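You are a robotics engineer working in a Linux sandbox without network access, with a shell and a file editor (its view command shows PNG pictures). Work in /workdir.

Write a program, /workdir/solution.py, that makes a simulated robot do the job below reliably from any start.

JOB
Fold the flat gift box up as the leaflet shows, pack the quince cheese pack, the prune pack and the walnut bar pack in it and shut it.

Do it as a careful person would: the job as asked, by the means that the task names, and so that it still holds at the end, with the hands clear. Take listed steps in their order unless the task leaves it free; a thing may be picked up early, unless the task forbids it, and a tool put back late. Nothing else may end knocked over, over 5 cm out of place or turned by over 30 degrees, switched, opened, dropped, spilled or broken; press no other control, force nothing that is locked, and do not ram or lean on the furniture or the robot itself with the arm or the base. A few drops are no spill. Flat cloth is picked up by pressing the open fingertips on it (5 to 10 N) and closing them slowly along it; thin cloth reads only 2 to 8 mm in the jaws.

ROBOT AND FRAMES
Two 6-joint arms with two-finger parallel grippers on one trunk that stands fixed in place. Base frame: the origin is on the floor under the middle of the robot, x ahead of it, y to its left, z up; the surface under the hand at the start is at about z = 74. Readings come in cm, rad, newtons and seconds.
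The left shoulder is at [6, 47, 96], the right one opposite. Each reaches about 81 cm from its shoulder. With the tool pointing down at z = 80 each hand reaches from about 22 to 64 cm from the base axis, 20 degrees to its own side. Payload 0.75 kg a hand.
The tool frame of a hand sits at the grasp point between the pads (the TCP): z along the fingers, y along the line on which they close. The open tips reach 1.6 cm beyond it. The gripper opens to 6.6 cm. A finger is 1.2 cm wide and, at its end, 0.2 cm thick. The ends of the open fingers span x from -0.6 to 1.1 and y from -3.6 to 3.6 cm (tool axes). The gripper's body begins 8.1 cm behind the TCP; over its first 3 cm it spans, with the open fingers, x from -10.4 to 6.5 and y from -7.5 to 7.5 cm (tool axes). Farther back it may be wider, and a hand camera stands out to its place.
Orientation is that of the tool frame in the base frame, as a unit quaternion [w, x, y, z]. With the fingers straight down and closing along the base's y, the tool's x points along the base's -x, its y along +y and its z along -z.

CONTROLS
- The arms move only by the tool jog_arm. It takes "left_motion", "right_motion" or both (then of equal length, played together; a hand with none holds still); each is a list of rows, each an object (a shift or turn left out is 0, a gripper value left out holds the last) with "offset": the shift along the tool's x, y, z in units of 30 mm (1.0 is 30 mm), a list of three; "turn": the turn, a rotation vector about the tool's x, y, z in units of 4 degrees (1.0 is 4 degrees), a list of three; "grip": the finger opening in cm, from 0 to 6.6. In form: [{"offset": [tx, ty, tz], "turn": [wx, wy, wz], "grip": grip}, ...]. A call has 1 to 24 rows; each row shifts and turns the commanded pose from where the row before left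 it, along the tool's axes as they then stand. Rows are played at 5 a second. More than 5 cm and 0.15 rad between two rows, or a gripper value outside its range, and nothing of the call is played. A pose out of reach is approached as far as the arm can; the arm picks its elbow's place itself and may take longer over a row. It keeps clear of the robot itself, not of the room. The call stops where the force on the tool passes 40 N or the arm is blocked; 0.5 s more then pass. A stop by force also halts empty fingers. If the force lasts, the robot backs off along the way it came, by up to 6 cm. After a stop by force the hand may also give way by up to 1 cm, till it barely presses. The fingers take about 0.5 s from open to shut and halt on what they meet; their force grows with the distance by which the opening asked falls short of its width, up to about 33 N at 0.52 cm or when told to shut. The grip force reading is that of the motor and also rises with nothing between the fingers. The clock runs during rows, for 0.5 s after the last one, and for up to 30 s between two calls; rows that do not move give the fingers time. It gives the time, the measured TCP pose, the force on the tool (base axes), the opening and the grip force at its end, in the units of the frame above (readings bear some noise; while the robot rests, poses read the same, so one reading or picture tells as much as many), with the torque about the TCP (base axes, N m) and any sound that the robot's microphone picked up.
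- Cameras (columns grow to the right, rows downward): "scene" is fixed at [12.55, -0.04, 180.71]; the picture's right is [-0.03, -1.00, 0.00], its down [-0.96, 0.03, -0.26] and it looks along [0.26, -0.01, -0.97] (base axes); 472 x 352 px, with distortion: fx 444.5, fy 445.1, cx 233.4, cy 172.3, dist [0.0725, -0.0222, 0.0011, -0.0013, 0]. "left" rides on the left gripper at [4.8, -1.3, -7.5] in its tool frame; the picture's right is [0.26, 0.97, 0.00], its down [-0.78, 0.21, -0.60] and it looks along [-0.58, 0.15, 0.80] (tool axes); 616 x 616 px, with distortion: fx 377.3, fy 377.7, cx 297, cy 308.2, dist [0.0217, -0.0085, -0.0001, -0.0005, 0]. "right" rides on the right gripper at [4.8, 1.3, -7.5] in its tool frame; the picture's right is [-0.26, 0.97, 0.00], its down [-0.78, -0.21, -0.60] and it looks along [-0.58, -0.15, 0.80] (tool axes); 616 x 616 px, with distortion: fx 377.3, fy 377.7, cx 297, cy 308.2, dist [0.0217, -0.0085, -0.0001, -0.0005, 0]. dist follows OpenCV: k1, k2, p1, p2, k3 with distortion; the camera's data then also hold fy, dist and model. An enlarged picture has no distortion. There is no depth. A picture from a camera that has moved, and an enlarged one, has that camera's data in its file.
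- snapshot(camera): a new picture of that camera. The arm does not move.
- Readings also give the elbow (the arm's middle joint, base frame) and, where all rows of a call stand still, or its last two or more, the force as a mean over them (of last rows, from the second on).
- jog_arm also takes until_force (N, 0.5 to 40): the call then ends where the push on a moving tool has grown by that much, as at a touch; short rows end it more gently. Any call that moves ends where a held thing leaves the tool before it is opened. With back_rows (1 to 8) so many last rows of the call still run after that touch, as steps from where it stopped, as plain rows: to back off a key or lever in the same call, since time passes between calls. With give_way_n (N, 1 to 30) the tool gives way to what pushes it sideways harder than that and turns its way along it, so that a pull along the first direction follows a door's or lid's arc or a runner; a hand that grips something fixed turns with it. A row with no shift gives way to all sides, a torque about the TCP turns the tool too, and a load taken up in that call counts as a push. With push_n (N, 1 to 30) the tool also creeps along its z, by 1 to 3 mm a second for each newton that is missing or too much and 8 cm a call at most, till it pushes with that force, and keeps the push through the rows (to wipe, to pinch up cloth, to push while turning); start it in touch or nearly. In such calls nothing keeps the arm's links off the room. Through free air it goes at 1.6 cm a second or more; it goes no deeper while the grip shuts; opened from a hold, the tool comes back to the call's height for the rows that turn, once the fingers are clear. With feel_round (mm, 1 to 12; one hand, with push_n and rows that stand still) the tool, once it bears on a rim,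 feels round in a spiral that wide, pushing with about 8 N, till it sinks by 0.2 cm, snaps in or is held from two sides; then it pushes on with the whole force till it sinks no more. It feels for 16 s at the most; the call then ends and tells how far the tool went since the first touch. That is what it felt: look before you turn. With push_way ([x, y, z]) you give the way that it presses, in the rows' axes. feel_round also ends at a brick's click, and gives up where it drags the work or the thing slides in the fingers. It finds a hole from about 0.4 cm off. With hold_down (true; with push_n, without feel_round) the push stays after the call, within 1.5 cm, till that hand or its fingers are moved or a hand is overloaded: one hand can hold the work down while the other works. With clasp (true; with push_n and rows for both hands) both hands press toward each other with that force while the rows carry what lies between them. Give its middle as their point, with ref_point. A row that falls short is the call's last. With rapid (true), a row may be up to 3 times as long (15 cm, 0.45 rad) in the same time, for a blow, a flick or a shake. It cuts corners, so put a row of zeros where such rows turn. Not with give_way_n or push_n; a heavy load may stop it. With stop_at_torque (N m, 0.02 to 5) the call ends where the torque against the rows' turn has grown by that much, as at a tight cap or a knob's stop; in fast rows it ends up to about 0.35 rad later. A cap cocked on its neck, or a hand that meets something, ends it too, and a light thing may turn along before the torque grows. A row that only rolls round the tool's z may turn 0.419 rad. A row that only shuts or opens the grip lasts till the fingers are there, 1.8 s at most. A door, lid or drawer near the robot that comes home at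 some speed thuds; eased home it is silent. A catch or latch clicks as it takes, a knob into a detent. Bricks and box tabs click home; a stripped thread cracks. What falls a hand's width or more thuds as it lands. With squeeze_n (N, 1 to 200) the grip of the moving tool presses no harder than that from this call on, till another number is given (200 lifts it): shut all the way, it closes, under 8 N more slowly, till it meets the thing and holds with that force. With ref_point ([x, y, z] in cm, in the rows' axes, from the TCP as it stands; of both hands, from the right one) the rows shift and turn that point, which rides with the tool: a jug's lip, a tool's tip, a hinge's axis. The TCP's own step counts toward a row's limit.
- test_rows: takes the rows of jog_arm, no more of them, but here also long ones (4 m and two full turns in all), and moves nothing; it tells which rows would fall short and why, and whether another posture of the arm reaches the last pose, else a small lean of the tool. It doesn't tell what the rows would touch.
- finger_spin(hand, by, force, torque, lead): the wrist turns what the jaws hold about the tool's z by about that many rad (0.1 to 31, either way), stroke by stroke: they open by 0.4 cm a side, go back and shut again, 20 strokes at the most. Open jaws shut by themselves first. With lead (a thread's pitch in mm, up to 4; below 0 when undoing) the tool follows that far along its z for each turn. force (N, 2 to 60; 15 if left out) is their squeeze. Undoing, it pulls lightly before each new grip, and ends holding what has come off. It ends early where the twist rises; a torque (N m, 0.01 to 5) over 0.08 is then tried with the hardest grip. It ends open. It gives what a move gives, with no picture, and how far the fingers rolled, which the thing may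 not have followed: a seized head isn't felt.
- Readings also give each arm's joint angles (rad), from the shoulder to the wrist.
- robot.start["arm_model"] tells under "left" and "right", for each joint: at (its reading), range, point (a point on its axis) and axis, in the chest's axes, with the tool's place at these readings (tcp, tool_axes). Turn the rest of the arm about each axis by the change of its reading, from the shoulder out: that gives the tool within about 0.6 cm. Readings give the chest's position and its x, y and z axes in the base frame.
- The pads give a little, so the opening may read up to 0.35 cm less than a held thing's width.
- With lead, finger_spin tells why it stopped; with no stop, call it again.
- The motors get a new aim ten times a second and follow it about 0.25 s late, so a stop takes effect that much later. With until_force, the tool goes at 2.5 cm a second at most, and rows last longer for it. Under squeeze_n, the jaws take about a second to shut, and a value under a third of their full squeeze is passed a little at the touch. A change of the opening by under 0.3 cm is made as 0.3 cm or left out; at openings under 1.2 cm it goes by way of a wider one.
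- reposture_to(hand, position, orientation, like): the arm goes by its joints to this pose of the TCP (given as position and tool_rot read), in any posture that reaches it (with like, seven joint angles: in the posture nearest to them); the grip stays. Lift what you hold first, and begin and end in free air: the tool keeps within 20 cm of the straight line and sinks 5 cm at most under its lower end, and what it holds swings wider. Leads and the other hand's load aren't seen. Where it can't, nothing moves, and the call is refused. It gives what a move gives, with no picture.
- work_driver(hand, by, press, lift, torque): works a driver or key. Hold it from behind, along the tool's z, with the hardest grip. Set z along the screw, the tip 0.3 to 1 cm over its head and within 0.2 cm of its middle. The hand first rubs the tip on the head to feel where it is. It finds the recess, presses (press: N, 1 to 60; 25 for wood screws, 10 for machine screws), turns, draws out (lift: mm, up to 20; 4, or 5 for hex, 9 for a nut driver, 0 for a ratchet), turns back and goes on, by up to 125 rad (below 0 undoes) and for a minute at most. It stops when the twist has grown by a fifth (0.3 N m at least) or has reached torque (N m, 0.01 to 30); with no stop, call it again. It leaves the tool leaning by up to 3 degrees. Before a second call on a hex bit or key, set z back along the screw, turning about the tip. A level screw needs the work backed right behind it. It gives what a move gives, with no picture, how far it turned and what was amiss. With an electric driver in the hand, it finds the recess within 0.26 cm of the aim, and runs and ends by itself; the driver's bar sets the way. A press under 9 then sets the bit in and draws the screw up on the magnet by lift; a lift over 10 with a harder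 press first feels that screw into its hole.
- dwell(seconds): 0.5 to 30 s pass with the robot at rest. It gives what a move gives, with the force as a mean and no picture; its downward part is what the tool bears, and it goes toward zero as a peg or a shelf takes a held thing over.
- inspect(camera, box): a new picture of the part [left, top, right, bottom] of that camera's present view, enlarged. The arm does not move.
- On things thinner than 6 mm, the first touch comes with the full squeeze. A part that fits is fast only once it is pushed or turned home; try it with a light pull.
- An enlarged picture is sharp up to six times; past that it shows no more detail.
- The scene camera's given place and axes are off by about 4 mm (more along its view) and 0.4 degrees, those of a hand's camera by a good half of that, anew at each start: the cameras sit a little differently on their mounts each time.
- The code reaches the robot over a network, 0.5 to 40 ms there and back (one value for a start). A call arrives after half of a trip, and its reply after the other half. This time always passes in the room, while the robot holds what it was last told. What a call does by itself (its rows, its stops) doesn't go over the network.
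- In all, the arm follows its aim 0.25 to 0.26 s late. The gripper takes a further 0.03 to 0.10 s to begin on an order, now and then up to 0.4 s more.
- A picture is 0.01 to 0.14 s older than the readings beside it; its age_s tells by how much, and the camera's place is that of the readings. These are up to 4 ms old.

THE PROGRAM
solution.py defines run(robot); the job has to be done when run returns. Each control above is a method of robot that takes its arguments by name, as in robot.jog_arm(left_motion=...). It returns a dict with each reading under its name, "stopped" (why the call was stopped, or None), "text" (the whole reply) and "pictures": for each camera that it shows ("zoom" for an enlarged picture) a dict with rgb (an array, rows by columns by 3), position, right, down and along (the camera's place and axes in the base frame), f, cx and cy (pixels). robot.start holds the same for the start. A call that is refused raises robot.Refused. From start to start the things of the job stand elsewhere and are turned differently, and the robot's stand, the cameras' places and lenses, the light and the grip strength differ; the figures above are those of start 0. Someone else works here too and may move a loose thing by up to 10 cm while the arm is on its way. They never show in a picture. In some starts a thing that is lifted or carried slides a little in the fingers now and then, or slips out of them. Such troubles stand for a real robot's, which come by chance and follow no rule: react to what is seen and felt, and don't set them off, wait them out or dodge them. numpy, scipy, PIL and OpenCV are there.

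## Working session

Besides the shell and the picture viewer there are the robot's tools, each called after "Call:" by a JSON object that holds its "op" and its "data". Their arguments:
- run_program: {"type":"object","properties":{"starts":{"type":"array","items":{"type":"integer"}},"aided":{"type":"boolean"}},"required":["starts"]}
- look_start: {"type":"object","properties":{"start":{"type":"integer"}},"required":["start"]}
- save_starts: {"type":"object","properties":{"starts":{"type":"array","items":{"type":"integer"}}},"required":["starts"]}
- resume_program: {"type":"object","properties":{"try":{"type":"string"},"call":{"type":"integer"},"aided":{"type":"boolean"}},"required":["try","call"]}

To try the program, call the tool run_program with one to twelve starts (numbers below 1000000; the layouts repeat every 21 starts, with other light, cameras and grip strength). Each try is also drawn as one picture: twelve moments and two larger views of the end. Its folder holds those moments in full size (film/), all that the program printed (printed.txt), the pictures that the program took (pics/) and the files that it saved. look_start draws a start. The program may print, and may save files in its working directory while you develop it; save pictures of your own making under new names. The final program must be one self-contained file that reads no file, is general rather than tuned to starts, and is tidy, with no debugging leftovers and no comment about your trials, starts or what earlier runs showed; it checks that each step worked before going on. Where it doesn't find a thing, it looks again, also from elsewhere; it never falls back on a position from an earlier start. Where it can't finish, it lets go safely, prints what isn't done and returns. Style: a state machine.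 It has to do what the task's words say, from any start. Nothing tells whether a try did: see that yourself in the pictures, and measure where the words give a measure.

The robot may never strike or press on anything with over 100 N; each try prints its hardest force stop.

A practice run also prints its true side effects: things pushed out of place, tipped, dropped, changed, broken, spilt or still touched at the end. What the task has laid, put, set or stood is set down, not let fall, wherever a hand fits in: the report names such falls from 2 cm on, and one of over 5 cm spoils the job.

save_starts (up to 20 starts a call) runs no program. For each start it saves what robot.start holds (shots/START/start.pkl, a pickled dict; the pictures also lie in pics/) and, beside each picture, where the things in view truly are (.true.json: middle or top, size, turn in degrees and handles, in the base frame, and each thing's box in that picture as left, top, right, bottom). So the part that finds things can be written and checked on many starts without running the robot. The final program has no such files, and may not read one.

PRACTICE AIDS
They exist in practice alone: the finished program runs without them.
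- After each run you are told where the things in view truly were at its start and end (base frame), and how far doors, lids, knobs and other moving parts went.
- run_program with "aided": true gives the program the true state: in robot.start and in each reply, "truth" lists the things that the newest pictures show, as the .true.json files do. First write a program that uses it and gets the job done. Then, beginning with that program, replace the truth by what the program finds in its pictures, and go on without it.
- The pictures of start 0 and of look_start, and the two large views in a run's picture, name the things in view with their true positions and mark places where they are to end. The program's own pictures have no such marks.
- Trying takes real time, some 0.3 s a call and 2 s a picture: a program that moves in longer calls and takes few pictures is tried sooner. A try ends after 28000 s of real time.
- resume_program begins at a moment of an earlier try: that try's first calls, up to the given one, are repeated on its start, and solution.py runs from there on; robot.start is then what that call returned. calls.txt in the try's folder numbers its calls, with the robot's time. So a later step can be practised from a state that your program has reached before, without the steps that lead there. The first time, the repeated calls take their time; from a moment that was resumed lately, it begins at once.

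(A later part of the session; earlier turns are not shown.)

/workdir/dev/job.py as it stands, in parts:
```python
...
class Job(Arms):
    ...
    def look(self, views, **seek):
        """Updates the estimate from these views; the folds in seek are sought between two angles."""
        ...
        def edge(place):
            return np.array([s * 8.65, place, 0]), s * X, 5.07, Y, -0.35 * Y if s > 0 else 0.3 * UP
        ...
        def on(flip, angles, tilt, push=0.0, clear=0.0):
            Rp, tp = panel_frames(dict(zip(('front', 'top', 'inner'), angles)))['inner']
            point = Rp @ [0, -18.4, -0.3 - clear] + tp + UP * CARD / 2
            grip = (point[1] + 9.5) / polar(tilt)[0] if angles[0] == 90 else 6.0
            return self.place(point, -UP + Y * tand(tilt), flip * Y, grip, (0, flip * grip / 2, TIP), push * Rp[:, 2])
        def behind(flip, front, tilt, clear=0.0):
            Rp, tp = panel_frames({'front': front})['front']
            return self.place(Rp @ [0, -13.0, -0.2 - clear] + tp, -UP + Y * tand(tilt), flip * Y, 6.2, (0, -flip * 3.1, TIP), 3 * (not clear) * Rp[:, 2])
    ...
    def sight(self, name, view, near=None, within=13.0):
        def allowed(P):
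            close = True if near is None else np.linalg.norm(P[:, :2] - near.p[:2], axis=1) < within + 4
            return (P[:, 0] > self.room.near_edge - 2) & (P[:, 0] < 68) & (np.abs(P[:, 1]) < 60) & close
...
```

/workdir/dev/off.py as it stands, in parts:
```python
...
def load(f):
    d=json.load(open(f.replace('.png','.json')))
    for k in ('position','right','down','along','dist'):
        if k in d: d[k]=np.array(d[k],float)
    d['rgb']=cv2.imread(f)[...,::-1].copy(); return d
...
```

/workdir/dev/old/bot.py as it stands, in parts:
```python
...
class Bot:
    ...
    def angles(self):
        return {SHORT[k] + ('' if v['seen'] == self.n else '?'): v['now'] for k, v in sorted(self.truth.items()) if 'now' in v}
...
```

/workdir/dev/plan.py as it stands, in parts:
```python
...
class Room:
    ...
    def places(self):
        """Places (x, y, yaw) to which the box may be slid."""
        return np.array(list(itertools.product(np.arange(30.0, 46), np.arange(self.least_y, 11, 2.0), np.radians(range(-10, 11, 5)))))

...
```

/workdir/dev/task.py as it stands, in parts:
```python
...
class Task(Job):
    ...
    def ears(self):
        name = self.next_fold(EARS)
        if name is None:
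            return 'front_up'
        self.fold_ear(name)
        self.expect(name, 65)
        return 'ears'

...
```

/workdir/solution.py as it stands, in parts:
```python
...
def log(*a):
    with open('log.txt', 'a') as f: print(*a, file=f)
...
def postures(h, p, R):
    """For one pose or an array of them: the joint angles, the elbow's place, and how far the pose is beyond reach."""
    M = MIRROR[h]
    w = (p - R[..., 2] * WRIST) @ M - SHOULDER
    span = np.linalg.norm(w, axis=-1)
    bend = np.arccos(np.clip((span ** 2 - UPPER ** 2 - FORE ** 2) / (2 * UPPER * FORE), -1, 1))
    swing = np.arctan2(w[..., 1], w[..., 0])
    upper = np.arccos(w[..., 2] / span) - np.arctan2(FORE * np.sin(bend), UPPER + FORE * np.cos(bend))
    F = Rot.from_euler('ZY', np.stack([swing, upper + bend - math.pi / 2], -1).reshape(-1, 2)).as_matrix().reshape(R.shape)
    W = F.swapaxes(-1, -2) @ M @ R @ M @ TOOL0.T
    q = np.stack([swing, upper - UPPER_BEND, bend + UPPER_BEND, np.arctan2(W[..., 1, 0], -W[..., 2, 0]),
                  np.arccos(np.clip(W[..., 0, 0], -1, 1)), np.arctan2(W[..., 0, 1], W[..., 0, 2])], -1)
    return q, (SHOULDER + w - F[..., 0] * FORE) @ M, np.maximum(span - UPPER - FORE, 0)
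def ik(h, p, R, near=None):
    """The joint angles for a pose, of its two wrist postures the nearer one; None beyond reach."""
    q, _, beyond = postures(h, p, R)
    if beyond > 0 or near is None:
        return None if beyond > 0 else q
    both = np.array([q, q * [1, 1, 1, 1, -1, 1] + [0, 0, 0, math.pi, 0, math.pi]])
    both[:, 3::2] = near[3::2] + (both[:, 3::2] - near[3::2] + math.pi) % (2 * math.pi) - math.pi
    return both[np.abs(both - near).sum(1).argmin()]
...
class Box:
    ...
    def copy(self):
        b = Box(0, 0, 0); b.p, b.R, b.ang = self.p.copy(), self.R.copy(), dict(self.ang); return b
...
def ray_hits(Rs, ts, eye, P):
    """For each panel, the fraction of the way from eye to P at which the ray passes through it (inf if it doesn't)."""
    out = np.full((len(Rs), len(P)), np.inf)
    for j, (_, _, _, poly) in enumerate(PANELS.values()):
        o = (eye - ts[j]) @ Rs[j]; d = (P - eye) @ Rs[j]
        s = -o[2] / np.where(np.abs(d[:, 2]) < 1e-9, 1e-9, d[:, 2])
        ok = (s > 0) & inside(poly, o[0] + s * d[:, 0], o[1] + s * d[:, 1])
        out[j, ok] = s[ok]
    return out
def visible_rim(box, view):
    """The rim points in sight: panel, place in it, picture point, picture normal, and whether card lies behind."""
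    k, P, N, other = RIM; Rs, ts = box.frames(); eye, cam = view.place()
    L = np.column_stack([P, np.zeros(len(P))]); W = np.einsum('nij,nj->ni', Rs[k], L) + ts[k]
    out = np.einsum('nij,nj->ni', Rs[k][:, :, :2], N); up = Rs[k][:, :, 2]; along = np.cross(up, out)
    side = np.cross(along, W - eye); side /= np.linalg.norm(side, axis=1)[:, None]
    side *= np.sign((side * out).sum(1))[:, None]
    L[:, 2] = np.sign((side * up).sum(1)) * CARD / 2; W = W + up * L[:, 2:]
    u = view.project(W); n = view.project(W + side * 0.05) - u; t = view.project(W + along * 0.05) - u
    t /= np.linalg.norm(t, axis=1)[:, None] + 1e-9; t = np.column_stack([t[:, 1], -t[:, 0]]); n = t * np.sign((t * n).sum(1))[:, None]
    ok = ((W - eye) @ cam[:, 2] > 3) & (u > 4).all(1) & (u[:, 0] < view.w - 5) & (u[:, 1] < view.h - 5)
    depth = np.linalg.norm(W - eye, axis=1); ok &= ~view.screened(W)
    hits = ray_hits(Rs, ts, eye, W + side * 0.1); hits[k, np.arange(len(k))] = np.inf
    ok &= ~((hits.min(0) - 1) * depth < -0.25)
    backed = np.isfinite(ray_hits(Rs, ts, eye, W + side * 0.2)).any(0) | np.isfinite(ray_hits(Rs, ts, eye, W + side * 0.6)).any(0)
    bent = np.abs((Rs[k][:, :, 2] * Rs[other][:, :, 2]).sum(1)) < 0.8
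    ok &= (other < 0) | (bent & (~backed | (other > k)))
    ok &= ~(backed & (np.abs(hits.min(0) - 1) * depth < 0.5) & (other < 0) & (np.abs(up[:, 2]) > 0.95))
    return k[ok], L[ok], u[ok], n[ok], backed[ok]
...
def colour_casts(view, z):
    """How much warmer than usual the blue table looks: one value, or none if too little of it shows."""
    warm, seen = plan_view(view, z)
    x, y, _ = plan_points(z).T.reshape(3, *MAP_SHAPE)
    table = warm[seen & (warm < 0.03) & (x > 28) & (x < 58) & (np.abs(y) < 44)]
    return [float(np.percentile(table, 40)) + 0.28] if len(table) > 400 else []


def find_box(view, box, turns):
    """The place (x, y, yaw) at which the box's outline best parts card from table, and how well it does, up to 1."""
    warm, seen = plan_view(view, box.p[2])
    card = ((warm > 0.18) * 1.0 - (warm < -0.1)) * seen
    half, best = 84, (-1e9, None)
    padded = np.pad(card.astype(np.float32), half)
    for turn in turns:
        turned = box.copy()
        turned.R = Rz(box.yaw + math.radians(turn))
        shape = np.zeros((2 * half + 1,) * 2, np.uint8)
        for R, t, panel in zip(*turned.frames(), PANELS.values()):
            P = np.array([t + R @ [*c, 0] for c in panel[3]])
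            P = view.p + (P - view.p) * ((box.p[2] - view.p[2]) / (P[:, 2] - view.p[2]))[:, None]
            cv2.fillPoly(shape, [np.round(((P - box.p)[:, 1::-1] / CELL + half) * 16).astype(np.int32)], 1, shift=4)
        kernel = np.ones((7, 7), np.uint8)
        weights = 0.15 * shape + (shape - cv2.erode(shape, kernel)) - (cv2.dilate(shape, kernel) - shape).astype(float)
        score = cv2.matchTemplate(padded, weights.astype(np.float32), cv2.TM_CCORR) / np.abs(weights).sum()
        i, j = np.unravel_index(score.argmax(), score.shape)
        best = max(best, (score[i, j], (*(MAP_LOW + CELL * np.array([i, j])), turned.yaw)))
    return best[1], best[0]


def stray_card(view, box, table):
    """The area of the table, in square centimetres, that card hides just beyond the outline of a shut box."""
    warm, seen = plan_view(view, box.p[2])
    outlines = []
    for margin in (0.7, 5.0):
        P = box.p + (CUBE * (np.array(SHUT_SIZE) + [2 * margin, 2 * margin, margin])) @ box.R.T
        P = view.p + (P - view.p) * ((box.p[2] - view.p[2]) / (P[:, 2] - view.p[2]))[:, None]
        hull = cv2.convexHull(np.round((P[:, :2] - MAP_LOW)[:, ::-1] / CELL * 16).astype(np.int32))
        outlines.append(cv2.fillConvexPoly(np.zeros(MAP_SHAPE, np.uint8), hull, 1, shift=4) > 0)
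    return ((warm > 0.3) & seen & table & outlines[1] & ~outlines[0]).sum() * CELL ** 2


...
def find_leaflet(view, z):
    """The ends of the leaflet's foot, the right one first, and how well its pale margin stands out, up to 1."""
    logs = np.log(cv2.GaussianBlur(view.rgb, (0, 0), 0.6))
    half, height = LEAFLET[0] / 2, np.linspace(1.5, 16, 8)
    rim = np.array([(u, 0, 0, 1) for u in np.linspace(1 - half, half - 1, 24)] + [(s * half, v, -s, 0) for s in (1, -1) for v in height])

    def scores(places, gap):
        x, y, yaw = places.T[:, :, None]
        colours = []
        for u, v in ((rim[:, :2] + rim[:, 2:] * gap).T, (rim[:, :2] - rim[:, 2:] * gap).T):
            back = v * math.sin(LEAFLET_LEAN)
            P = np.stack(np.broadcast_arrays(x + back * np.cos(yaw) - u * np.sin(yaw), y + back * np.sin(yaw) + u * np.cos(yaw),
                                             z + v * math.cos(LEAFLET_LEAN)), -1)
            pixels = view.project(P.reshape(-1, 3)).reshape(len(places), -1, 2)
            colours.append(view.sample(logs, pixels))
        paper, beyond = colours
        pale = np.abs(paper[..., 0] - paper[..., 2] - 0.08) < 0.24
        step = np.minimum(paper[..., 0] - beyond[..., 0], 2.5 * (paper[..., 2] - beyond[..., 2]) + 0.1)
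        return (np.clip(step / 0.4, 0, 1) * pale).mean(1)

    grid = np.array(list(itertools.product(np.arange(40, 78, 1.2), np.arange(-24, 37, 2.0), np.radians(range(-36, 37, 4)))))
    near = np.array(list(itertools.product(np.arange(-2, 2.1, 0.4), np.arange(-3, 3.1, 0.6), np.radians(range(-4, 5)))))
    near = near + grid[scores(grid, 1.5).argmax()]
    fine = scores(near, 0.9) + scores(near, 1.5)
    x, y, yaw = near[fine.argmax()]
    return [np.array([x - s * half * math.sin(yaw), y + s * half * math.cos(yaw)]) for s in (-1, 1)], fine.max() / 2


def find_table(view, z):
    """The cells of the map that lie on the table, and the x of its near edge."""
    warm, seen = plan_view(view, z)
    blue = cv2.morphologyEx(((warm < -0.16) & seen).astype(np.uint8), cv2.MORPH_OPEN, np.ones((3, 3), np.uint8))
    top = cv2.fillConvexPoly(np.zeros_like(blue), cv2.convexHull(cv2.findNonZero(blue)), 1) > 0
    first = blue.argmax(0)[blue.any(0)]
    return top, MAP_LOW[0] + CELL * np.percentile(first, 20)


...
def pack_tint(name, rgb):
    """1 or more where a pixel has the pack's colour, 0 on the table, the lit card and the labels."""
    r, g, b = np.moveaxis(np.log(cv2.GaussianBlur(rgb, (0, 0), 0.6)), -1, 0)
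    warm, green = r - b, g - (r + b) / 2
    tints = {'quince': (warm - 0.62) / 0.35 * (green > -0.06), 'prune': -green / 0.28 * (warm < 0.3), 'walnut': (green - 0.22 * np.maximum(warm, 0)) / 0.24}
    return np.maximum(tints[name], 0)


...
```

```bash
cd /workdir/dev; mkdir -p pretidy; cp base.py kin.py model.py see.py plan.py arms.py job.py task.py dbg.py off.py pretidy/
cat > base.py <<'EOF'
import copy
import itertools
import math
import re

import cv2
import numpy as np
from scipy.optimize import least_squares
from scipy.spatial.transform import Rotation


# ---------------------------------------------------------------- geometry

X, Y, UP = np.eye(3)
TABLE = 74.0


def unit(v):
    v = np.asarray(v, float)
    return v / np.linalg.norm(v)


def tand(degrees):
    return math.tan(math.radians(degrees))


def polar(degrees):
    return math.cos(math.radians(degrees)), math.sin(math.radians(degrees))


def Rx(a):
    c, s = math.cos(a), math.sin(a)
    return np.array([[1, 0, 0], [0, c, -s], [0, s, c]])


def Ry(a):
    c, s = math.cos(a), math.sin(a)
    return np.array([[c, 0, s], [0, 1, 0], [-s, 0, c]])


def Rz(a):
    c, s = math.cos(a), math.sin(a)
    return np.array([[c, -s, 0], [s, c, 0], [0, 0, 1]])


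def rotv(v):
    """The matrix of a rotation vector."""
    return Rotation.from_rotvec(np.asarray(v, float)).as_matrix()


def logR(R):
    """The rotation vector of a matrix."""
    return Rotation.from_matrix(R).as_rotvec()


def rot(axis, degrees):
    return rotv(unit(axis) * math.radians(degrees))


def from_quaternion(q):
    return Rotation.from_quat(np.roll(q, -1)).as_matrix()


def to_quaternion(R):
    return np.roll(Rotation.from_matrix(R).as_quat(), 1).tolist()


def tool(z, y):
    """The tool frame whose fingers point along z and close as nearly as they can along y."""
    z, y = unit(z), np.asarray(y, float)
    y = unit(y - z * (y @ z))
    return np.column_stack([np.cross(y, z), y, z])


def inside(polygon, x, y):
    """Which of the points lie in a polygon."""
    ax, ay = np.asarray(polygon).T[:, :, None]
    bx, by = np.roll(ax, -1, 0), np.roll(ay, -1, 0)
    crossings = ((ay > y) != (by > y)) & (x < (bx - ax) * (y - ay) / (by - ay + 1e-12) + ax)
    return crossings.sum(0) % 2 == 1
EOF
cat > kin.py <<'EOF'
# ---------------------------------------------------------------- the arms' kinematics

UPPER, UPPER_BEND, FORE, WRIST = 30.594, 0.1974, 30.0, 19.97
LIMITS = np.array([[-3.054, 3.054], [-1.815, 1.2217], [0.035, 3.106], [-3.054, 3.054], [-1.832, 2.199], [-3.054, 3.054]])
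SHOULDER = np.array([6.0, -47.0, 96.0])
MIRROR = {'left': np.diag([1.0, -1.0, 1.0]), 'right': np.eye(3)}
FLANGE = np.array([[0.0, 0, 1], [0, 1, 0], [-1, 0, 0]])


def fk(h, q, full=False):
    """The pose of hand h at joint angles q; with `full`, also each joint's axis and a point on it."""
    M, base = MIRROR[h], Rz(q[0])
    elbow = SHOULDER + base @ Ry(q[1] + UPPER_BEND) @ [0, 0, UPPER]
    fore = base @ Ry(q[1] + q[2] - math.pi / 2)
    wrist = elbow + fore[:, 0] * FORE
    rolled = fore @ Rx(q[3])
    pitched = rolled @ Ry(q[4])
    R = pitched @ Rx(q[5]) @ FLANGE
    pose = M @ (wrist + R[:, 2] * WRIST), M @ R @ M
    if not full:
        return pose
    axes = np.array([base[:, 2], base[:, 1], base[:, 1], fore[:, 0], rolled[:, 1], pitched[:, 0]])
    return *pose, M[1, 1] * axes @ M, np.array([SHOULDER, SHOULDER, elbow, wrist, wrist, wrist]) @ M


def postures(h, p, R):
    """For one pose or an array of them: the joint angles, the elbow's place, and how far the pose is beyond reach."""
    M = MIRROR[h]
    w = (p - R[..., 2] * WRIST) @ M - SHOULDER
    span = np.linalg.norm(w, axis=-1)
    bend = np.arccos(np.clip((span ** 2 - UPPER ** 2 - FORE ** 2) / (2 * UPPER * FORE), -1, 1))
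    swing = np.arctan2(w[..., 1], w[..., 0])
    upper = np.arccos(w[..., 2] / span) - np.arctan2(FORE * np.sin(bend), UPPER + FORE * np.cos(bend))
    turns = np.stack([swing, upper + bend - math.pi / 2], -1).reshape(-1, 2)
    fore = Rotation.from_euler('ZY', turns).as_matrix().reshape(R.shape)
    W = fore.swapaxes(-1, -2) @ M @ R @ M @ FLANGE.T
    q = np.stack([swing, upper - UPPER_BEND, bend + UPPER_BEND, np.arctan2(W[..., 1, 0], -W[..., 2, 0]),
                  np.arccos(np.clip(W[..., 0, 0], -1, 1)), np.arctan2(W[..., 0, 1], W[..., 0, 2])], -1)
    return q, (SHOULDER + w - fore[..., 0] * FORE) @ M, np.maximum(span - UPPER - FORE, 0)


def ik(h, p, R, near=None):
    """The joint angles for a pose, of its two wrist postures the nearer one; None beyond reach."""
    q, _, beyond = postures(h, p, R)
    if beyond > 0:
        return None
    if near is None:
        return q
    both = np.array([q, q * [1, 1, 1, 1, -1, 1] + [0, 0, 0, math.pi, 0, math.pi]])
    both[:, 3::2] = near[3::2] + (both[:, 3::2] - near[3::2] + math.pi) % (2 * math.pi) - math.pi
    return both[np.abs(both - near).sum(1).argmin()]
EOF
cat > model.py <<'EOF'
# ---------------------------------------------------------------- the box and the packs

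def mirrored(outline):
    return [(-x, y) for x, y in reversed(outline)]


def symmetric(half):
    return half + mirrored(half)


CARD, SHUT_SIZE = 0.3, (17.6, 18.6, 5.3)
SIDE_WALL = [(8.65, -8.83), (13.72, -8.83), (13.72, 8.83), (8.65, 8.83)]
FRONT_EAR = [(8.97, -14.72), (12.5, -14.72), (13.5, -12.73), (13.5, -8.83), (8.97, -8.83)]
BACK_EAR = [(8.97, 8.83), (13.5, 8.83), (13.5, 12.55), (12.5, 14.52), (8.97, 14.52)]
INNER_WALL = [(3.0, -19.72), (3.2, -20.04), (6.25, -20.04), (6.45, -19.72), (8.03, -19.72), (8.33, -14.93)]
WING = [(8.25, 14.8), (9.05, 14.97), (9.85, 15.5), (10.65, 16.45), (11.5, 17.8), (12.4, 19.45), (12.4, 28.95), (8.25, 30.55)]
SLOT = [(2.9, -8.22), (6.55, -8.22), (6.55, -8.69), (2.9, -8.69)]

# Each panel's parent, a point of its crease, the crease's axis, and its outline, anticlockwise in the flat blank.
# The blank's x leads away from the robot and its y toward the lid; "fe" and "be" are the front and back ears.
PANELS = {
    'base': (None, None, None, symmetric([(8.65, -9.16), (8.65, 9.16)])),
    'far': ('base', (8.65, 0), (0, -1), SIDE_WALL),
    'near': ('base', (-8.65, 0), (0, 1), mirrored(SIDE_WALL)),
    'far_fe': ('far', (0, -8.83), (-1, 0), FRONT_EAR),
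    'near_fe': ('near', (0, -8.83), (-1, 0), mirrored(FRONT_EAR)),
    'far_be': ('far', (0, 8.83), (1, 0), BACK_EAR),
    'near_be': ('near', (0, 8.83), (1, 0), mirrored(BACK_EAR)),
    'front': ('base', (0, -9.16), (-1, 0), symmetric([(8.72, -14.26), (8.72, -9.16)])),
    'top': ('front', (0, -14.26), (-1, 0), symmetric([(8.35, -14.93), (8.35, -14.26)])),
    'inner': ('top', (0, -14.93), (-1, 0), symmetric(INNER_WALL)),
    'back': ('base', (0, 9.16), (1, 0), symmetric([(8.62, 9.16), (8.62, 14.26)])),
    'lid': ('back', (0, 14.26), (1, 0), symmetric([(8.22, 14.26), (8.22, 31.3)])),
    'far_wing': ('lid', (8.25, 0), (0, -1), WING),
    'near_wing': ('lid', (-8.25, 0), (0, 1), mirrored(WING)),
    'flap': ('lid', (0, 31.3), (1, 0), symmetric([(7.68, 31.3), (6.5, 35.5)])),
}
HINGES = list(PANELS)[1:]
OUTLINES = [outline for *_, outline in PANELS.values()]
FRONT_FOOT = np.array([0, -9.31, -CARD / 2])


def lineage(name):
    """A panel and all those that it hangs on."""
    return [name] + lineage(PANELS[name][0]) if name else []


# The numbers of the panels that each fold moves.
BEYOND = {hinge: [k for k, name in enumerate(PANELS) if hinge in lineage(name)] for hinge in HINGES}


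def panel_frames(angles):
    """Each panel's (R, t) from the flat blank (z = 0 in mid card) to the box's frame; "tilt" tips the box on its front foot."""
    tipped = Rx(math.radians(angles.get('tilt', 0.0)))
    frames = {'base': (tipped, FRONT_FOOT - tipped @ FRONT_FOOT)}
    for name in HINGES:
        parent, point, axis, _ = PANELS[name]
        angle, crease = math.radians(angles.get(name, 0.0)), np.array([*point, 0.0])
        fold = Rx(angle * axis[0]) if axis[0] else Ry(angle * axis[1])
        R, t = frames[parent]
        frames[name] = R @ fold, t + R @ (crease - fold @ crease)
    return frames


def rim_samples(spacing=0.45):
    """Points along the panels' edges: their panel, place and outward normal, and the panel beyond them (-1: none)."""
    rows = []
    for k, loop in [(0, SLOT), (0, mirrored(SLOT)), *enumerate(OUTLINES)]:
        for a, b in zip(np.array(loop), np.roll(loop, -1, 0)):
            length = np.linalg.norm(b - a)
            normal, count = np.array([b[1] - a[1], a[0] - b[0]]) / length, max(1, int(length / spacing))
            if length > 0.6:
                rows += [(k, *(a + (b - a) * (i + 0.5) / count), *normal) for i in range(count)]
    rows = np.array(rows)
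    k, points, normals = rows[:, 0].astype(int), rows[:, 1:3], rows[:, 3:5]
    neighbour = np.full(len(k), -1)
    for j, outline in enumerate(OUTLINES):
        neighbour[inside(outline, *(points + normals * 0.06).T) & (k != j)] = j
    neighbour[(k == 0) & (np.abs(points) < [7, 9]).all(1)] = -1
    return k, points, normals, neighbour


RIM = rim_samples()


class Box:
    """The box at a place on the table, with the angles of its folds in degrees."""

    def __init__(self, x, y, yaw, angles):
        self.p, self.yaw, self.R, self.angles = np.array([x, y, TABLE + CARD / 2]), yaw, Rz(yaw), angles

    def bent(self, folds):
        return Box(*self.p[:2], self.yaw, {**self.angles, **dict(folds)})

    def frames(self):
        """The turns and the shifts that take the panels from the flat blank to the base frame."""
        frames = panel_frames(self.angles).values()
        return np.array([self.R @ R for R, _ in frames]), np.array([self.p + self.R @ t for _, t in frames])

    def outlines(self):
        return [t + np.array(outline) @ R[:, :2].T for R, t, outline in zip(*self.frames(), OUTLINES)]

    def point(self, name, x, y):
        R, t = panel_frames(self.angles)[name]
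        return self.p + self.R @ (R @ [x, y, 0] + t)


PACKS = {'quince': (7.0, 4.5, 2.2), 'prune': (8.5, 4.8, 2.2), 'walnut': (8.0, 4.0, 2.0)}
CUBE = np.array(list(itertools.product((-0.5, 0.5), (-0.5, 0.5), (0, 1))))


class Pack:
    """A pack whose size is its length, its width and its height as it lies."""

    def __init__(self, name, x, y, yaw, floor, size=None):
        self.name, self.p, self.yaw = name, np.array([x, y, floor], float), yaw
        self.size = np.array(PACKS[name] if size is None else size)

    def corners(self, margin=0.0):
        return self.p + (CUBE * (self.size + [2 * margin, 2 * margin, 0])) @ Rz(self.yaw).T

    def balls(self):
        spots = np.array([[u, v, 0.5] for u in (-0.33, 0, 0.33) for v in (-0.22, 0.22)]) * self.size
        return np.column_stack([self.p + spots @ Rz(self.yaw).T, np.full(6, 2.0)])

    def covers(self, P, margin=0.0):
        return (np.abs((P - self.p) @ Rz(self.yaw))[:, :2] < self.size[:2] / 2 + margin).all(1)

    def claim(self):
        """Points of the pack and of the places where fingers come down beside it."""
        body = np.array([[u, v, 0] for u in np.linspace(-0.5, 0.5, 7) for v in (-0.5, 0, 0.5)]) * self.size
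        fingers = [[u, s * (self.size[1] / 2 + v), 0] for u in (-1.5, 1.5) for v in (1.0, 2.0) for s in (1, -1)]
        return self.p + np.vstack([body, fingers]) @ Rz(self.yaw).T

    def crowds(self, other, margin):
        return self.covers(other.claim(), margin).any() or other.covers(self.claim(), margin).any()
EOF
cat > see.py <<'EOF'
# ---------------------------------------------------------------- fitting the box to pictures

class View:
    """A picture with its camera's place (p, R), which the estimate keeps up to date, and balls that screen parts of it."""

    def __init__(self, pic, cam, q=None, hand_pose=None):
        self.pic, self.cam, self.q, self.hand_pose = pic, cam, q, hand_pose
        self.p = self.given_p = np.array(pic['position'], float)
        self.R = self.given_R = Rotation.from_matrix(np.column_stack([pic['right'], pic['down'], pic['along']])).as_matrix()
        self.focal, self.centre = np.array([pic['f'], pic.get('fy', pic['f'])]), np.array([pic['cx'], pic['cy']])
        self.h, self.w = pic['rgb'].shape[:2]
        self.screens = np.zeros((0, 4))
        self.balance(0.0)

    def balance(self, cast):
        """Takes a colour cast out of the picture; card is then warm, and the table is cold."""
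        self.rgb = (self.pic['rgb'].astype(np.float32) + 6) * np.exp([-cast / 2, 0, cast / 2]).astype(np.float32)
        rgb = cv2.GaussianBlur(self.rgb, (0, 0), 0.8)
        self.warm, self.light = np.log(rgb[..., 0] / rgb[..., 2]), np.log(rgb[..., 0] + rgb[..., 1])

    def project(self, P):
        C = (np.atleast_2d(P) - self.p) @ self.R
        x, y = C[:, :2].T / np.maximum(C[:, 2], 0.5)
        if 'dist' in self.pic:
            k1, k2, p1, p2, k3 = self.pic['dist']
            r2 = np.minimum(x * x + y * y, 2.0)
            k = 1 + r2 * (k1 + r2 * (k2 + r2 * k3))
            x, y = x * k + 2 * p1 * x * y + p2 * (r2 + 2 * x * x), y * k + p1 * (r2 + 2 * y * y) + 2 * p2 * x * y
        return np.column_stack([x, y]) * self.focal + self.centre

    def within(self, u, margin):
        """Which picture points lie farther than a margin inside the picture."""
        return (u > margin).all(-1) & (u < np.array([self.w, self.h]) - 1 - margin).all(-1)

    def on_plane(self, u, z):
        """Where the rays through these picture points meet a level plane."""
        plain = ((u - self.centre) / self.focal)[:, None, :]
        xy = cv2.undistortPoints(np.ascontiguousarray(plain), np.eye(3), np.array(self.pic.get('dist', np.zeros(5)), float))[:, 0]
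        rays = np.column_stack([xy, np.ones(len(xy))]) @ self.R.T
        return self.p + rays * (z - self.p[2]) / rays[:, 2:]

    def flattened(self, P, z):
        """The points of a level plane that these points hide."""
        return self.p + (P - self.p) * (z - self.p[2]) / (P[:, 2:] - self.p[2])

    def screened(self, P):
        d, c = P - self.p, self.screens[:, :3] - self.p
        far = np.linalg.norm(d, axis=1)[:, None]
        along = d / far @ c.T
        t = np.clip(along, 0, far)
        return ((c * c).sum(1) - 2 * t * along + t * t < self.screens[:, 3] ** 2).any(1)


def sample(image, u):
    u = u.astype(np.float32)
    return cv2.remap(image, u[..., 0], u[..., 1], cv2.INTER_LINEAR, borderMode=cv2.BORDER_REPLICATE)


def ray_hits(Rs, ts, eye, P):
    """For each panel, the fraction of the way from eye to P at which the ray passes through it (inf if it doesn't)."""
    hits = np.full((len(Rs), len(P)), np.inf)
    for j, outline in enumerate(OUTLINES):
        o, d = (eye - ts[j]) @ Rs[j], (P - eye) @ Rs[j]
        s = -o[2] / np.where(np.abs(d[:, 2]) < 1e-9, 1e-9, d[:, 2])
        through = (s > 0) & inside(outline, o[0] + s * d[:, 0], o[1] + s * d[:, 1])
        hits[j, through] = s[through]
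    return hits


def visible_rim(box, view):
    """The rim points in sight: panel, place in the blank, picture point, picture normal, and whether card lies behind."""
    (k, points, normals, neighbour), (Rs, ts), eye = RIM, box.frames(), view.p
    out, face = np.einsum('nij,nj->ni', Rs[k, :, :2], normals), Rs[k, :, 2]
    P, along = np.einsum('nij,nj->ni', Rs[k, :, :2], points) + ts[k], np.cross(face, out)
    aside = np.cross(along, P - eye)
    aside *= (np.sign((aside * out).sum(1)) / np.linalg.norm(aside, axis=1))[:, None]
    local = np.column_stack([points, np.sign((aside * face).sum(1)) * CARD / 2])
    P = P + face * local[:, 2:]

    u = view.project(P)
    n = (view.project(P + along * 0.05) - u)[:, ::-1] * [1, -1]
    n *= (np.sign((n * (view.project(P + aside * 0.05) - u)).sum(1)) / (np.linalg.norm(n, axis=1) + 1e-9))[:, None]

    hits = ray_hits(Rs, ts, eye, P + aside * 0.1)
    hits[k, np.arange(len(k))] = np.inf
    to_card = (hits.min(0) - 1) * np.linalg.norm(P - eye, axis=1)
    backed = np.isfinite([ray_hits(Rs, ts, eye, P + aside * d) for d in (0.2, 0.6)]).any((0, 1))
    bent = np.abs((face * Rs[neighbour, :, 2]).sum(1)) < 0.8
    ok = ((P - eye) @ view.R[:, 2] > 3) & view.within(u, 4) & ~view.screened(P) & (to_card >= -0.25)
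    ok &= (neighbour < 0) | (bent & (~backed | (neighbour > k)))
    ok &= ~(backed & (np.abs(to_card) < 0.5) & (neighbour < 0) & (np.abs(face[:, 2]) > 0.95))
    return k[ok], local[ok], u[ok], n[ok], backed[ok]


def find_edges(view, u, n, backed, reach):
    """Seeks the card's edge along each normal, by shade where card lies behind, else by colour; gives offsets and weights."""
    s = np.arange(-reach - 3, reach + 4, 1.0)
    line = u[:, None, :] + n[:, None, :] * s[None, :, None]
    warm, light, s = sample(view.warm, line), sample(view.light, line), s[3:-3]
    before, after = warm[:, :-6], warm[:, 6:]
    drop, step = warm[:, 2:-4] - warm[:, 4:-2], np.abs(light[:, 2:-4] - light[:, 4:-2])
    on_table = (before > 0.1) & (after < -0.1) & (before - after > 0.45)
    on_card = (before > 0.25) & (after > 0.25) & (step > 0.04)
    slope = np.where(backed[:, None], step, drop)
    score = np.where(backed[:, None], np.minimum(step, 0.3) * on_card, drop * on_table)
    score = score * np.exp(-0.5 * (s / (0.8 * reach + 1)) ** 2) * view.within(line[:, 3:-3], 2)
    score[:, 1:-1] *= (slope[:, 1:-1] >= slope[:, :-2]) & (slope[:, 1:-1] >= slope[:, 2:])
    score[:, [0, -1]] = 0
    rows, i = np.arange(len(u)), np.clip(score.argmax(1), 1, score.shape[1] - 2)
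    a, b, c = slope[rows, i - 1], slope[rows, i], slope[rows, i + 1]
    offset = s[i] + np.clip(0.5 * (a - c) / np.minimum(a - 2 * b + c, -1e-6), -0.5, 0.5)
    return offset, (score[rows, i] > 0) * np.where(backed, 0.4, 1.0)


# The unknowns: the box's place and folds, the scene camera's error, and for each arm the errors of its joints' readings,
# of its camera's mount, and what is left over at the posture of its last look.
UNKNOWNS = 59
PLACE, ANGLES, SCENE = slice(0, 3), slice(3, 17), slice(17, 23)
OFFSET = {'left': slice(23, 29), 'right': slice(41, 47)}
MOUNT = {'left': slice(29, 35), 'right': slice(47, 53)}
LOCAL = {'left': slice(35, 41), 'right': slice(53, 59)}
LOCAL_SD = np.repeat([0.08, 0.003], 3)


class Estimate:
    """What is known of the unknowns: their mean x and their covariance C."""

    def __init__(self):
        sd = np.zeros(UNKNOWNS)
        sd[PLACE], sd[ANGLES], sd[SCENE] = (3, 3, 0.1), 0.2, (0.4, 0.4, 0.6, 0.007, 0.007, 0.007)
        for h in OFFSET:
            sd[OFFSET[h]] = 0.012, 0.006, 0.008, 0.055, 0.03, 0.06
            sd[MOUNT[h]], sd[LOCAL[h]] = np.repeat([0.2, 0.004], 3), LOCAL_SD
        self.x, self.C, self.tilt, self.seen_at = np.zeros(UNKNOWNS), np.diag(sd ** 2), 0.0, {}

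    def box(self, x=None):
        x = self.x if x is None else x
        return Box(*x[PLACE], dict(zip(HINGES, x[ANGLES]), tilt=self.tilt))

    @staticmethod
    def index(name):
        return ANGLES.start + HINGES.index(name)

    def reset(self, i, value, sd):
        self.C[i, :] = self.C[:, i] = 0
        self.x[i], self.C[i, i] = value, sd ** 2

    def expect(self, sd, **angles):
        for name, angle in angles.items():
            self.reset(self.index(name), angle, sd)

    def loosen(self, cm, degrees):
        """Allows for the box having slid by about this much."""
        self.C[PLACE, PLACE] += np.diag([cm, cm, math.radians(degrees)]) ** 2

    @staticmethod
    def camera(view, x):
        """Where the camera of a view truly is."""
        if view.cam == 'scene':
            return view.given_p + x[SCENE][:3], rotv(x[SCENE][3:]) @ view.given_R
        local, mount, (read_p, read_R) = x[LOCAL[view.cam]], x[MOUNT[view.cam]], view.hand_pose
        p, R = fk(view.cam, view.q + x[OFFSET[view.cam]])
        p, R = p + local[:3], rotv(local[3:]) @ R
        return p + R @ (read_R.T @ (view.given_p - read_p) + mount[:3]), R @ rotv(mount[3:]) @ read_R.T @ view.given_R

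    def admit(self, view):
        """Places a view's camera; an arm's local error is forgotten as far as its posture has changed."""
        if view.cam != 'scene':
            moved = (view.q - self.seen_at.get(view.cam, np.inf)) / [0.3, 0.3, 0.5, 0.7, 0.7, 1.0]
            kept, local = math.exp(-np.sum(moved ** 2)), LOCAL[view.cam]
            self.seen_at[view.cam] = view.q
            self.x[local] *= kept
            self.C[local, :] *= kept
            self.C[:, local] *= kept
            self.C[local, local] += np.diag(LOCAL_SD ** 2) * (1.01 - kept ** 2)
        view.p, view.R = self.camera(view, self.x)
        return view

    def slopes(self, view, x, box, k, P, n):
        """How far each rim point P of panel k moves along its picture normal n for each unknown."""
        u, (Rs, ts) = view.project(P), box.frames()
        g = np.column_stack([((view.project(P + 0.01 * e) - u) * n).sum(1) / 0.01 for e in np.eye(3)])
        J = np.zeros((len(P), UNKNOWNS))
        J[:, PLACE] = np.column_stack([g[:, :2], np.cross(P - box.p, g)[:, 2]])
        for name, R, t in zip(HINGES, Rs[1:], ts[1:]):
            (_, point, axis, _), moved = PANELS[name], np.isin(k, BEYOND[name])
            J[moved, self.index(name)] = np.cross(P[moved] - R @ [*point, 0] - t, g[moved]) @ (R @ [*axis, 0]) * math.pi / 180
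        by_camera, h = -np.column_stack([g, np.cross(P - view.p, g)]), view.cam
        for i in np.r_[SCENE] if h == 'scene' else np.r_[OFFSET[h], MOUNT[h], LOCAL[h]]:
            p, R = self.camera(view, x + 1e-4 * (np.arange(UNKNOWNS) == i))
            J[:, i] = by_camera @ np.r_[p - view.p, logR(R @ view.R.T)] / 1e-4
        return J

    def scan(self, views, x, ranges):
        """The angles of these folds, each within its range, at which most of the rim beyond them lies on edges."""
        beyond = [k for name in ranges for k in BEYOND[name]]

        def score(angles):
            box, total = self.box(x).bent(angles), 0.0
            for view in views:
                k, _, u, n, backed = visible_rim(box, view)
                m = np.isin(k, beyond)
                if m.any():
                    offset, weight = find_edges(view, u[m], n[m], backed[m], 7)
                    total += (weight * np.exp(-(offset / 4.5) ** 2) - 0.15 * (1 - 0.6 * backed[m])).sum()
            return total

        steps = [np.arange(low, high + 1, 3.0 * len(ranges)) for low, high in ranges.values()]
        return max((dict(zip(ranges, angles)) for angles in itertools.product(*steps)), key=score) if ranges else {}

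    def matches(self, views, x, reach, skip):
        """For each view, the rim points in sight with the edges found for them."""
        box = self.box(x)
        for view in views:
            view.p, view.R = self.camera(view, x)
            rim = visible_rim(box, view)
            k, local, u, n, backed = (column[~np.isin(rim[0], skip)] for column in rim)
            if len(k):
                pixels = max(3, reach // 2 if view.cam == 'scene' and 'dist' in view.pic else reach)
                offset, weight = find_edges(view, u, n, backed, pixels)
                yield view, k, local, u + n * offset[:, None], n, weight * (~backed | (reach <= 12)), backed, pixels

    def fit(self, views, reaches, x=None, skip=()):
        """Fits the unknowns to the card's edges; gives mean, covariance, and the share and number of rim points that match."""
        x, prior = (self.x if x is None else x).copy(), np.linalg.inv(self.C)
        for reach in reaches:
            found = list(self.matches(views, x, reach, skip))
            for strictness in (2, 4, 6):
                box, H, pull, good, total = self.box(x), prior.copy(), prior @ (self.x - x), 0, 0
                Rs, ts = box.frames()
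                for view, k, local, target, n, weight, backed, pixels in found:
                    view.p, view.R = self.camera(view, x)
                    P = np.einsum('nij,nj->ni', Rs[k], local) + ts[k]
                    miss, J = ((view.project(P) - target) * n).sum(1), self.slopes(view, x, box, k, P, n)
                    trust = weight / (1 + (miss / max(1.0, pixels / strictness)) ** 2) ** 2 / (3 * max(1, pixels / 6)) ** 2
                    H += J.T @ (J * trust[:, None])
                    pull -= J.T @ (trust * miss)
                    good += (weight * (np.abs(miss) < 1.5)).sum()
                    total += (1 - 0.6 * backed).sum()
                x += np.linalg.solve(H, pull)
        for view in views:
            view.p, view.R = self.camera(view, x)
        C = np.linalg.inv(H)
        return x, (C + C.T) / 2, good / max(total, 1), good


# ---------------------------------------------------------------- finding things on a map of the table

CELL, MAP_LOW, MAP_SHAPE = 0.5, np.array([5.0, -70.0]), (160, 290)
LEAFLET, LEAFLET_LEAN = (42.0, 33.0), 0.33


def map_points(z):
    """The cells of the map as points at this height; rows run along x, columns along y."""
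    i, j = np.indices(MAP_SHAPE)
    return np.column_stack([MAP_LOW[0] + CELL * i.ravel(), MAP_LOW[1] + CELL * j.ravel(), np.full(i.size, z)])


def map_view(view, z):
    """The picture's warmth on the map, and which cells are in sight."""
    P = map_points(z)
    u = view.project(P)
    seen = view.within(u, 1) & ~view.screened(P) & ((P - view.p) @ view.R[:, 2] > 3)
    return sample(view.warm, u.reshape(*MAP_SHAPE, 2)), seen.reshape(MAP_SHAPE)


def colour_casts(view):
    """How much warmer than usual the blue table looks: one value, or none if too little of it shows."""
    warm, seen = map_view(view, TABLE)
    x, y, _ = map_points(TABLE).T.reshape(3, *MAP_SHAPE)
    table = warm[seen & (warm < 0.03) & (x > 28) & (x < 58) & (np.abs(y) < 44)]
    return [float(np.percentile(table, 40)) + 0.28] if len(table) > 400 else []


def find_table(view):
    """The cells of the map that lie on the table, and the x of its near edge."""
    warm, seen = map_view(view, TABLE)
    blue = cv2.morphologyEx(((warm < -0.16) & seen).astype(np.uint8), cv2.MORPH_OPEN, np.ones((3, 3), np.uint8))
    top = cv2.fillConvexPoly(np.zeros_like(blue), cv2.convexHull(cv2.findNonZero(blue)), 1) > 0
    first = blue.argmax(0)[blue.any(0)]
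    return top, MAP_LOW[0] + CELL * np.percentile(first, 20)


def find_box(view, box, turns):
    """The place (x, y, yaw) at which the box's outline best parts card from table, and how well it does, up to 1."""
    warm, seen = map_view(view, box.p[2])
    half, kernel, best = 84, np.ones((7, 7), np.uint8), (-1e9, None)
    card = np.pad((((warm > 0.18) * 1.0 - (warm < -0.1)) * seen).astype(np.float32), half)
    for yaw in box.yaw + np.radians(turns):
        shape = np.zeros((2 * half + 1,) * 2, np.uint8)
        for outline in Box(*box.p[:2], yaw, box.angles).outlines():
            cells = (view.flattened(outline, box.p[2]) - box.p)[:, 1::-1] / CELL + half
            cv2.fillPoly(shape, [np.round(cells * 16).astype(np.int32)], 1, shift=4)
        weights = 0.15 * shape + (shape - cv2.erode(shape, kernel)) - (cv2.dilate(shape, kernel) - shape).astype(float)
        score = cv2.matchTemplate(card, weights.astype(np.float32), cv2.TM_CCORR) / np.abs(weights).sum()
        cell = np.unravel_index(score.argmax(), score.shape)
        best = max(best, (score[cell], (*(MAP_LOW + CELL * np.array(cell)), yaw)))
    return best[::-1]


def stray_card(view, box, table):
    """The area of the table, in square centimetres, that card hides just beyond the outline of a shut box."""
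    def shadow(margin):
        corners = box.p + (CUBE * (np.array(SHUT_SIZE) + [2 * margin, 2 * margin, margin])) @ box.R.T
        cells = (view.flattened(corners, box.p[2])[:, :2] - MAP_LOW)[:, ::-1] / CELL
        hull = cv2.convexHull(np.round(cells * 16).astype(np.int32))
        return cv2.fillConvexPoly(np.zeros(MAP_SHAPE, np.uint8), hull, 1, shift=4) > 0

    warm, seen = map_view(view, box.p[2])
    return ((warm > 0.3) & seen & table & shadow(5.0) & ~shadow(0.7)).sum() * CELL ** 2


def find_leaflet(view):
    """The ends of the leaflet's foot, the right one first, and how well its pale margin stands out, up to 1."""
    logs, half = np.log(cv2.GaussianBlur(view.rgb, (0, 0), 0.6)), LEAFLET[0] / 2
    rim = np.array([(u, 0, 0, 1) for u in np.linspace(1 - half, half - 1, 24)]
                   + [(s * half, v, -s, 0) for s in (1, -1) for v in np.linspace(1.5, 16, 8)])

    def colours(places, inset):
        (x, y, yaw), (u, v) = places.T[:, :, None], (rim[:, :2] + rim[:, 2:] * inset).T
        back, height = v * math.sin(LEAFLET_LEAN), TABLE + v * math.cos(LEAFLET_LEAN)
        P = np.broadcast_arrays(x + back * np.cos(yaw) - u * np.sin(yaw), y + back * np.sin(yaw) + u * np.cos(yaw), height)
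        return sample(logs, view.project(np.stack(P, -1).reshape(-1, 3)).reshape(len(places), -1, 2))

    def scores(places, inset):
        paper, beyond = colours(places, inset), colours(places, -inset)
        pale = np.abs(paper[..., 0] - paper[..., 2] - 0.08) < 0.24
        step = np.minimum(paper[..., 0] - beyond[..., 0], 2.5 * (paper[..., 2] - beyond[..., 2]) + 0.1)
        return (np.clip(step / 0.4, 0, 1) * pale).mean(1)

    grid = np.array(list(itertools.product(np.arange(40, 78, 1.2), np.arange(-24, 37, 2.0), np.radians(range(-36, 37, 4)))))
    near = np.array(list(itertools.product(np.arange(-2, 2.1, 0.4), np.arange(-3, 3.1, 0.6), np.radians(range(-4, 5)))))
    near = near + grid[scores(grid, 1.5).argmax()]
    fine = scores(near, 0.9) + scores(near, 1.5)
    x, y, yaw = near[fine.argmax()]
    return [np.array([x - s * half * math.sin(yaw), y + s * half * math.cos(yaw)]) for s in (-1, 1)], fine.max() / 2


def pack_tint(name, rgb):
    """1 or more where a pixel has the pack's colour, 0 on the table, the lit card and the labels."""
    r, g, b = np.moveaxis(np.log(cv2.GaussianBlur(rgb, (0, 0), 0.6)), -1, 0)
    warm, green = r - b, g - (r + b) / 2
    tints = {'quince': (warm - 0.62) / 0.35 * (green > -0.06),
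             'prune': -green / 0.28 * (warm < 0.3),
             'walnut': (green - 0.22 * np.maximum(warm, 0)) / 0.24}
    return np.maximum(tints[name], 0)


def rough_place(name, tint):
    """The place (x, y, yaw) on a map of its tint at which a pack stands out best; None if it stands out nowhere."""
    cells = np.column_stack([*(np.indices((33, 33)).reshape(2, -1) - 16) * CELL, np.zeros(33 * 33)])
    padded, best = np.pad(tint, 16).astype(np.float32), (0.12, None)
    for yaw in np.radians(range(0, 180, 12)):
        core, body, near, far = (Pack(name, 0, 0, yaw, 0).covers(cells, margin) for margin in (-1.1, 0.1, 1.0, 2.5))
        ring, around = body & ~core, far & ~near
        weights = (ring / ring.sum() - 1.5 * around / around.sum()).reshape(33, 33)
        score = cv2.matchTemplate(padded, weights.astype(np.float32), cv2.TM_CCORR)
        if score.max() > best[0]:
            best = score.max(), (*(MAP_LOW + CELL * np.array(np.unravel_index(score.argmax(), score.shape))), yaw)
    return best[1]


def fit_pack(view, rough, size, points):
    """The pack of this size whose outline fits round these points of a level plane, and the share of it that fits."""
    ways = np.array([[*polar(a), 0] for a in range(0, 360, 12)])

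    def misses(v):
        outline = view.flattened(Pack(rough.name, *v[:3], rough.p[2], size).corners(), points[0, 2])
        return np.r_[(points @ ways.T).max(0) - (outline @ ways.T).max(0) - v[3], 2 * (v[3] + 0.1)]

    fit = least_squares(misses, [*rough.p[:2], rough.yaw, -0.1], loss='cauchy', f_scale=0.15)
    return Pack(rough.name, *fit.x[:3], rough.p[2], size), np.mean(np.abs(fit.fun) < 0.3)


def find_pack(view, name, floor_at, allowed):
    """The pack, lying flat or on its side, that best fits its colour in the allowed part of the map, and how well, up to 1."""
    tint, P = pack_tint(name, view.rgb), map_points(TABLE + 1.8)
    u = view.project(P)
    mapped = sample(tint, u.reshape(*MAP_SHAPE, 2)) * (view.within(u, 1) & allowed(P)).reshape(MAP_SHAPE)
    strongest = np.sort(mapped, None)[-int(5 / CELL ** 2)]
    place = rough_place(name, np.minimum(mapped / max(1, strongest), 1))
    tinted = tint > max(0.45, 0.7 * strongest - 0.4)
    if place is None or not tinted.any():
        return None, 0.0
    rough = Pack(name, *place, floor_at(place[:2]))
    points = view.on_plane(np.argwhere(tinted)[:, ::-1], rough.p[2] + 1.5)
    count, labels = cv2.connectedComponents(tinted.astype(np.uint8))
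    sizes = np.bincount(labels[tinted][rough.covers(points, 0.5)], minlength=count)
    points = points[(sizes[labels[tinted]] > 0.1 * sizes.max()) & rough.covers(points, 3.0)]
    if len(points) < 10:
        return None, 0.0
    flat, flat_share = fit_pack(view, rough, rough.size, points)
    upright, upright_share = fit_pack(view, rough, rough.size[[0, 2, 1]], points)
    return (upright, upright_share - 0.15) if upright_share - 0.15 > flat_share else (flat, flat_share)
EOF
python3 --version; grep -n "\.ang\b\|BELOW\|plan_points\|plan_view\|qmat\|matq\|Rot\.\|colour_casts\|find_leaflet\|find_table\|self.floor\|\.yaw\|\.point(" plan.py arms.py job.py task.py dbg.py | cut -c1-170
```

```text
Python 3.13.15
plan.py:110:        return self.top & ((plan_points(TABLE)[:, :2] - a) @ [along[1], -along[0]] < -1.5).reshape(MAP_SHAPE)
arms.py:38:        return np.array(self.last[h + '_position'], float), qmat(self.last[h + '_tool_rot'])
arms.py:68:        self.call('reposture_to', hand=h, position=[float(v) for v in p], orientation=matq(R))
job.py:30:            self.casts[cam] += colour_casts(view, TABLE)
job.py:51:            x = est.fit(views, reaches, skip=[k for name in seek for k in BELOW[name]])[0] if seek else est.x
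job.py:88:        Rp, tp = panel_frames(dict(self.est.box().ang, **angles))[name]
job.py:156:            inland = moved_by(moves, [self.est.box().point('base', *point) for point in footing])[:, :, 0] - self.room.near_edge
job.py:363:        Rp, tp = panel_frames(dict(self.est.box().ang, **angles))[name]
job.py:587:            turn = Rz((place[2] - box.yaw) * t)
job.py:606:            ends = list(itertools.accumulate([{**self.est.box().ang, 'tilt': tilt, 'pull': 0}] + marks, lambda a, b: {**a, **b}))
job.py:674:            turn = Rz((yaw - box.yaw) * t)
job.py:690:            yaw = box.yaw
job.py:742:        pack, share = find_pack(view, name, self.floor, allowed)
job.py:774:        along = Rz(pack.yaw) @ X
job.py:782:        turn = (goal.yaw - pack.yaw + math.pi / 2) % math.pi - math.pi / 2 + turns * math.pi
job.py:784:            there = Pack(pack.name, *(pack.p + t * (goal.p - pack.p))[:2], pack.yaw + t * turn, TABLE, pack.size)
job.py:788:        return aims, Pack(pack.name, *goal.p[:2], pack.yaw + turn, goal.p[2], pack.size)
job.py:803:        pack.yaw = known.yaw + (pack.yaw - known.yaw + math.pi / 2) % math.pi - math.pi / 2
job.py:840:            there = Pack(name, *(pack.p + shift)[:2], pack.yaw, TABLE, pack.size)
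job.py:873:            self.packs[name] = Pack(name, *goal.p[:2], goal.yaw, TABLE + 7.6)
job.py:891:        return Pack(name, *(box.p + box.R @ [x, y, 0])[:2], box.yaw + math.radians(turn), TABLE + CARD)
job.py:897:        spots = [Pack(name, x, y, yaw, TABLE, pack.size) for x in range(29, 55) for y in range(-46, -26) for yaw in (pack.yaw, 0.0, math.pi / 2)]
job.py:898:        spots.sort(key=lambda spot: np.linalg.norm(spot.p - pack.p) + 2 * (spot.yaw != pack.yaw))
task.py:19:        self.room.foot, score = find_leaflet(self.whole, TABLE)
task.py:20:        self.room.top, edge = find_table(self.whole, TABLE)
task.py:183:            a = a.moved(UP * (self.floor(a.p[:2]) + TIP + 0.4 - a.p[2]))
dbg.py:63:        bad = {n: f'{a:.0f}/{T[n]:.0f}' for n, a in E.box().ang.items() if n in T and abs(a - T[n]) > 3}
dbg.py:65:        log(f'[{self.n}] look {tag} {share:.2f} {good:.0f} d={d}'.replace(', ', ','), ('WRONG ' + str(bad).replace("'", '')) if bad else '', self.angs() if T el
dbg.py:71:        d = np.r_[pack.p[:2], math.degrees(pack.yaw)]
```

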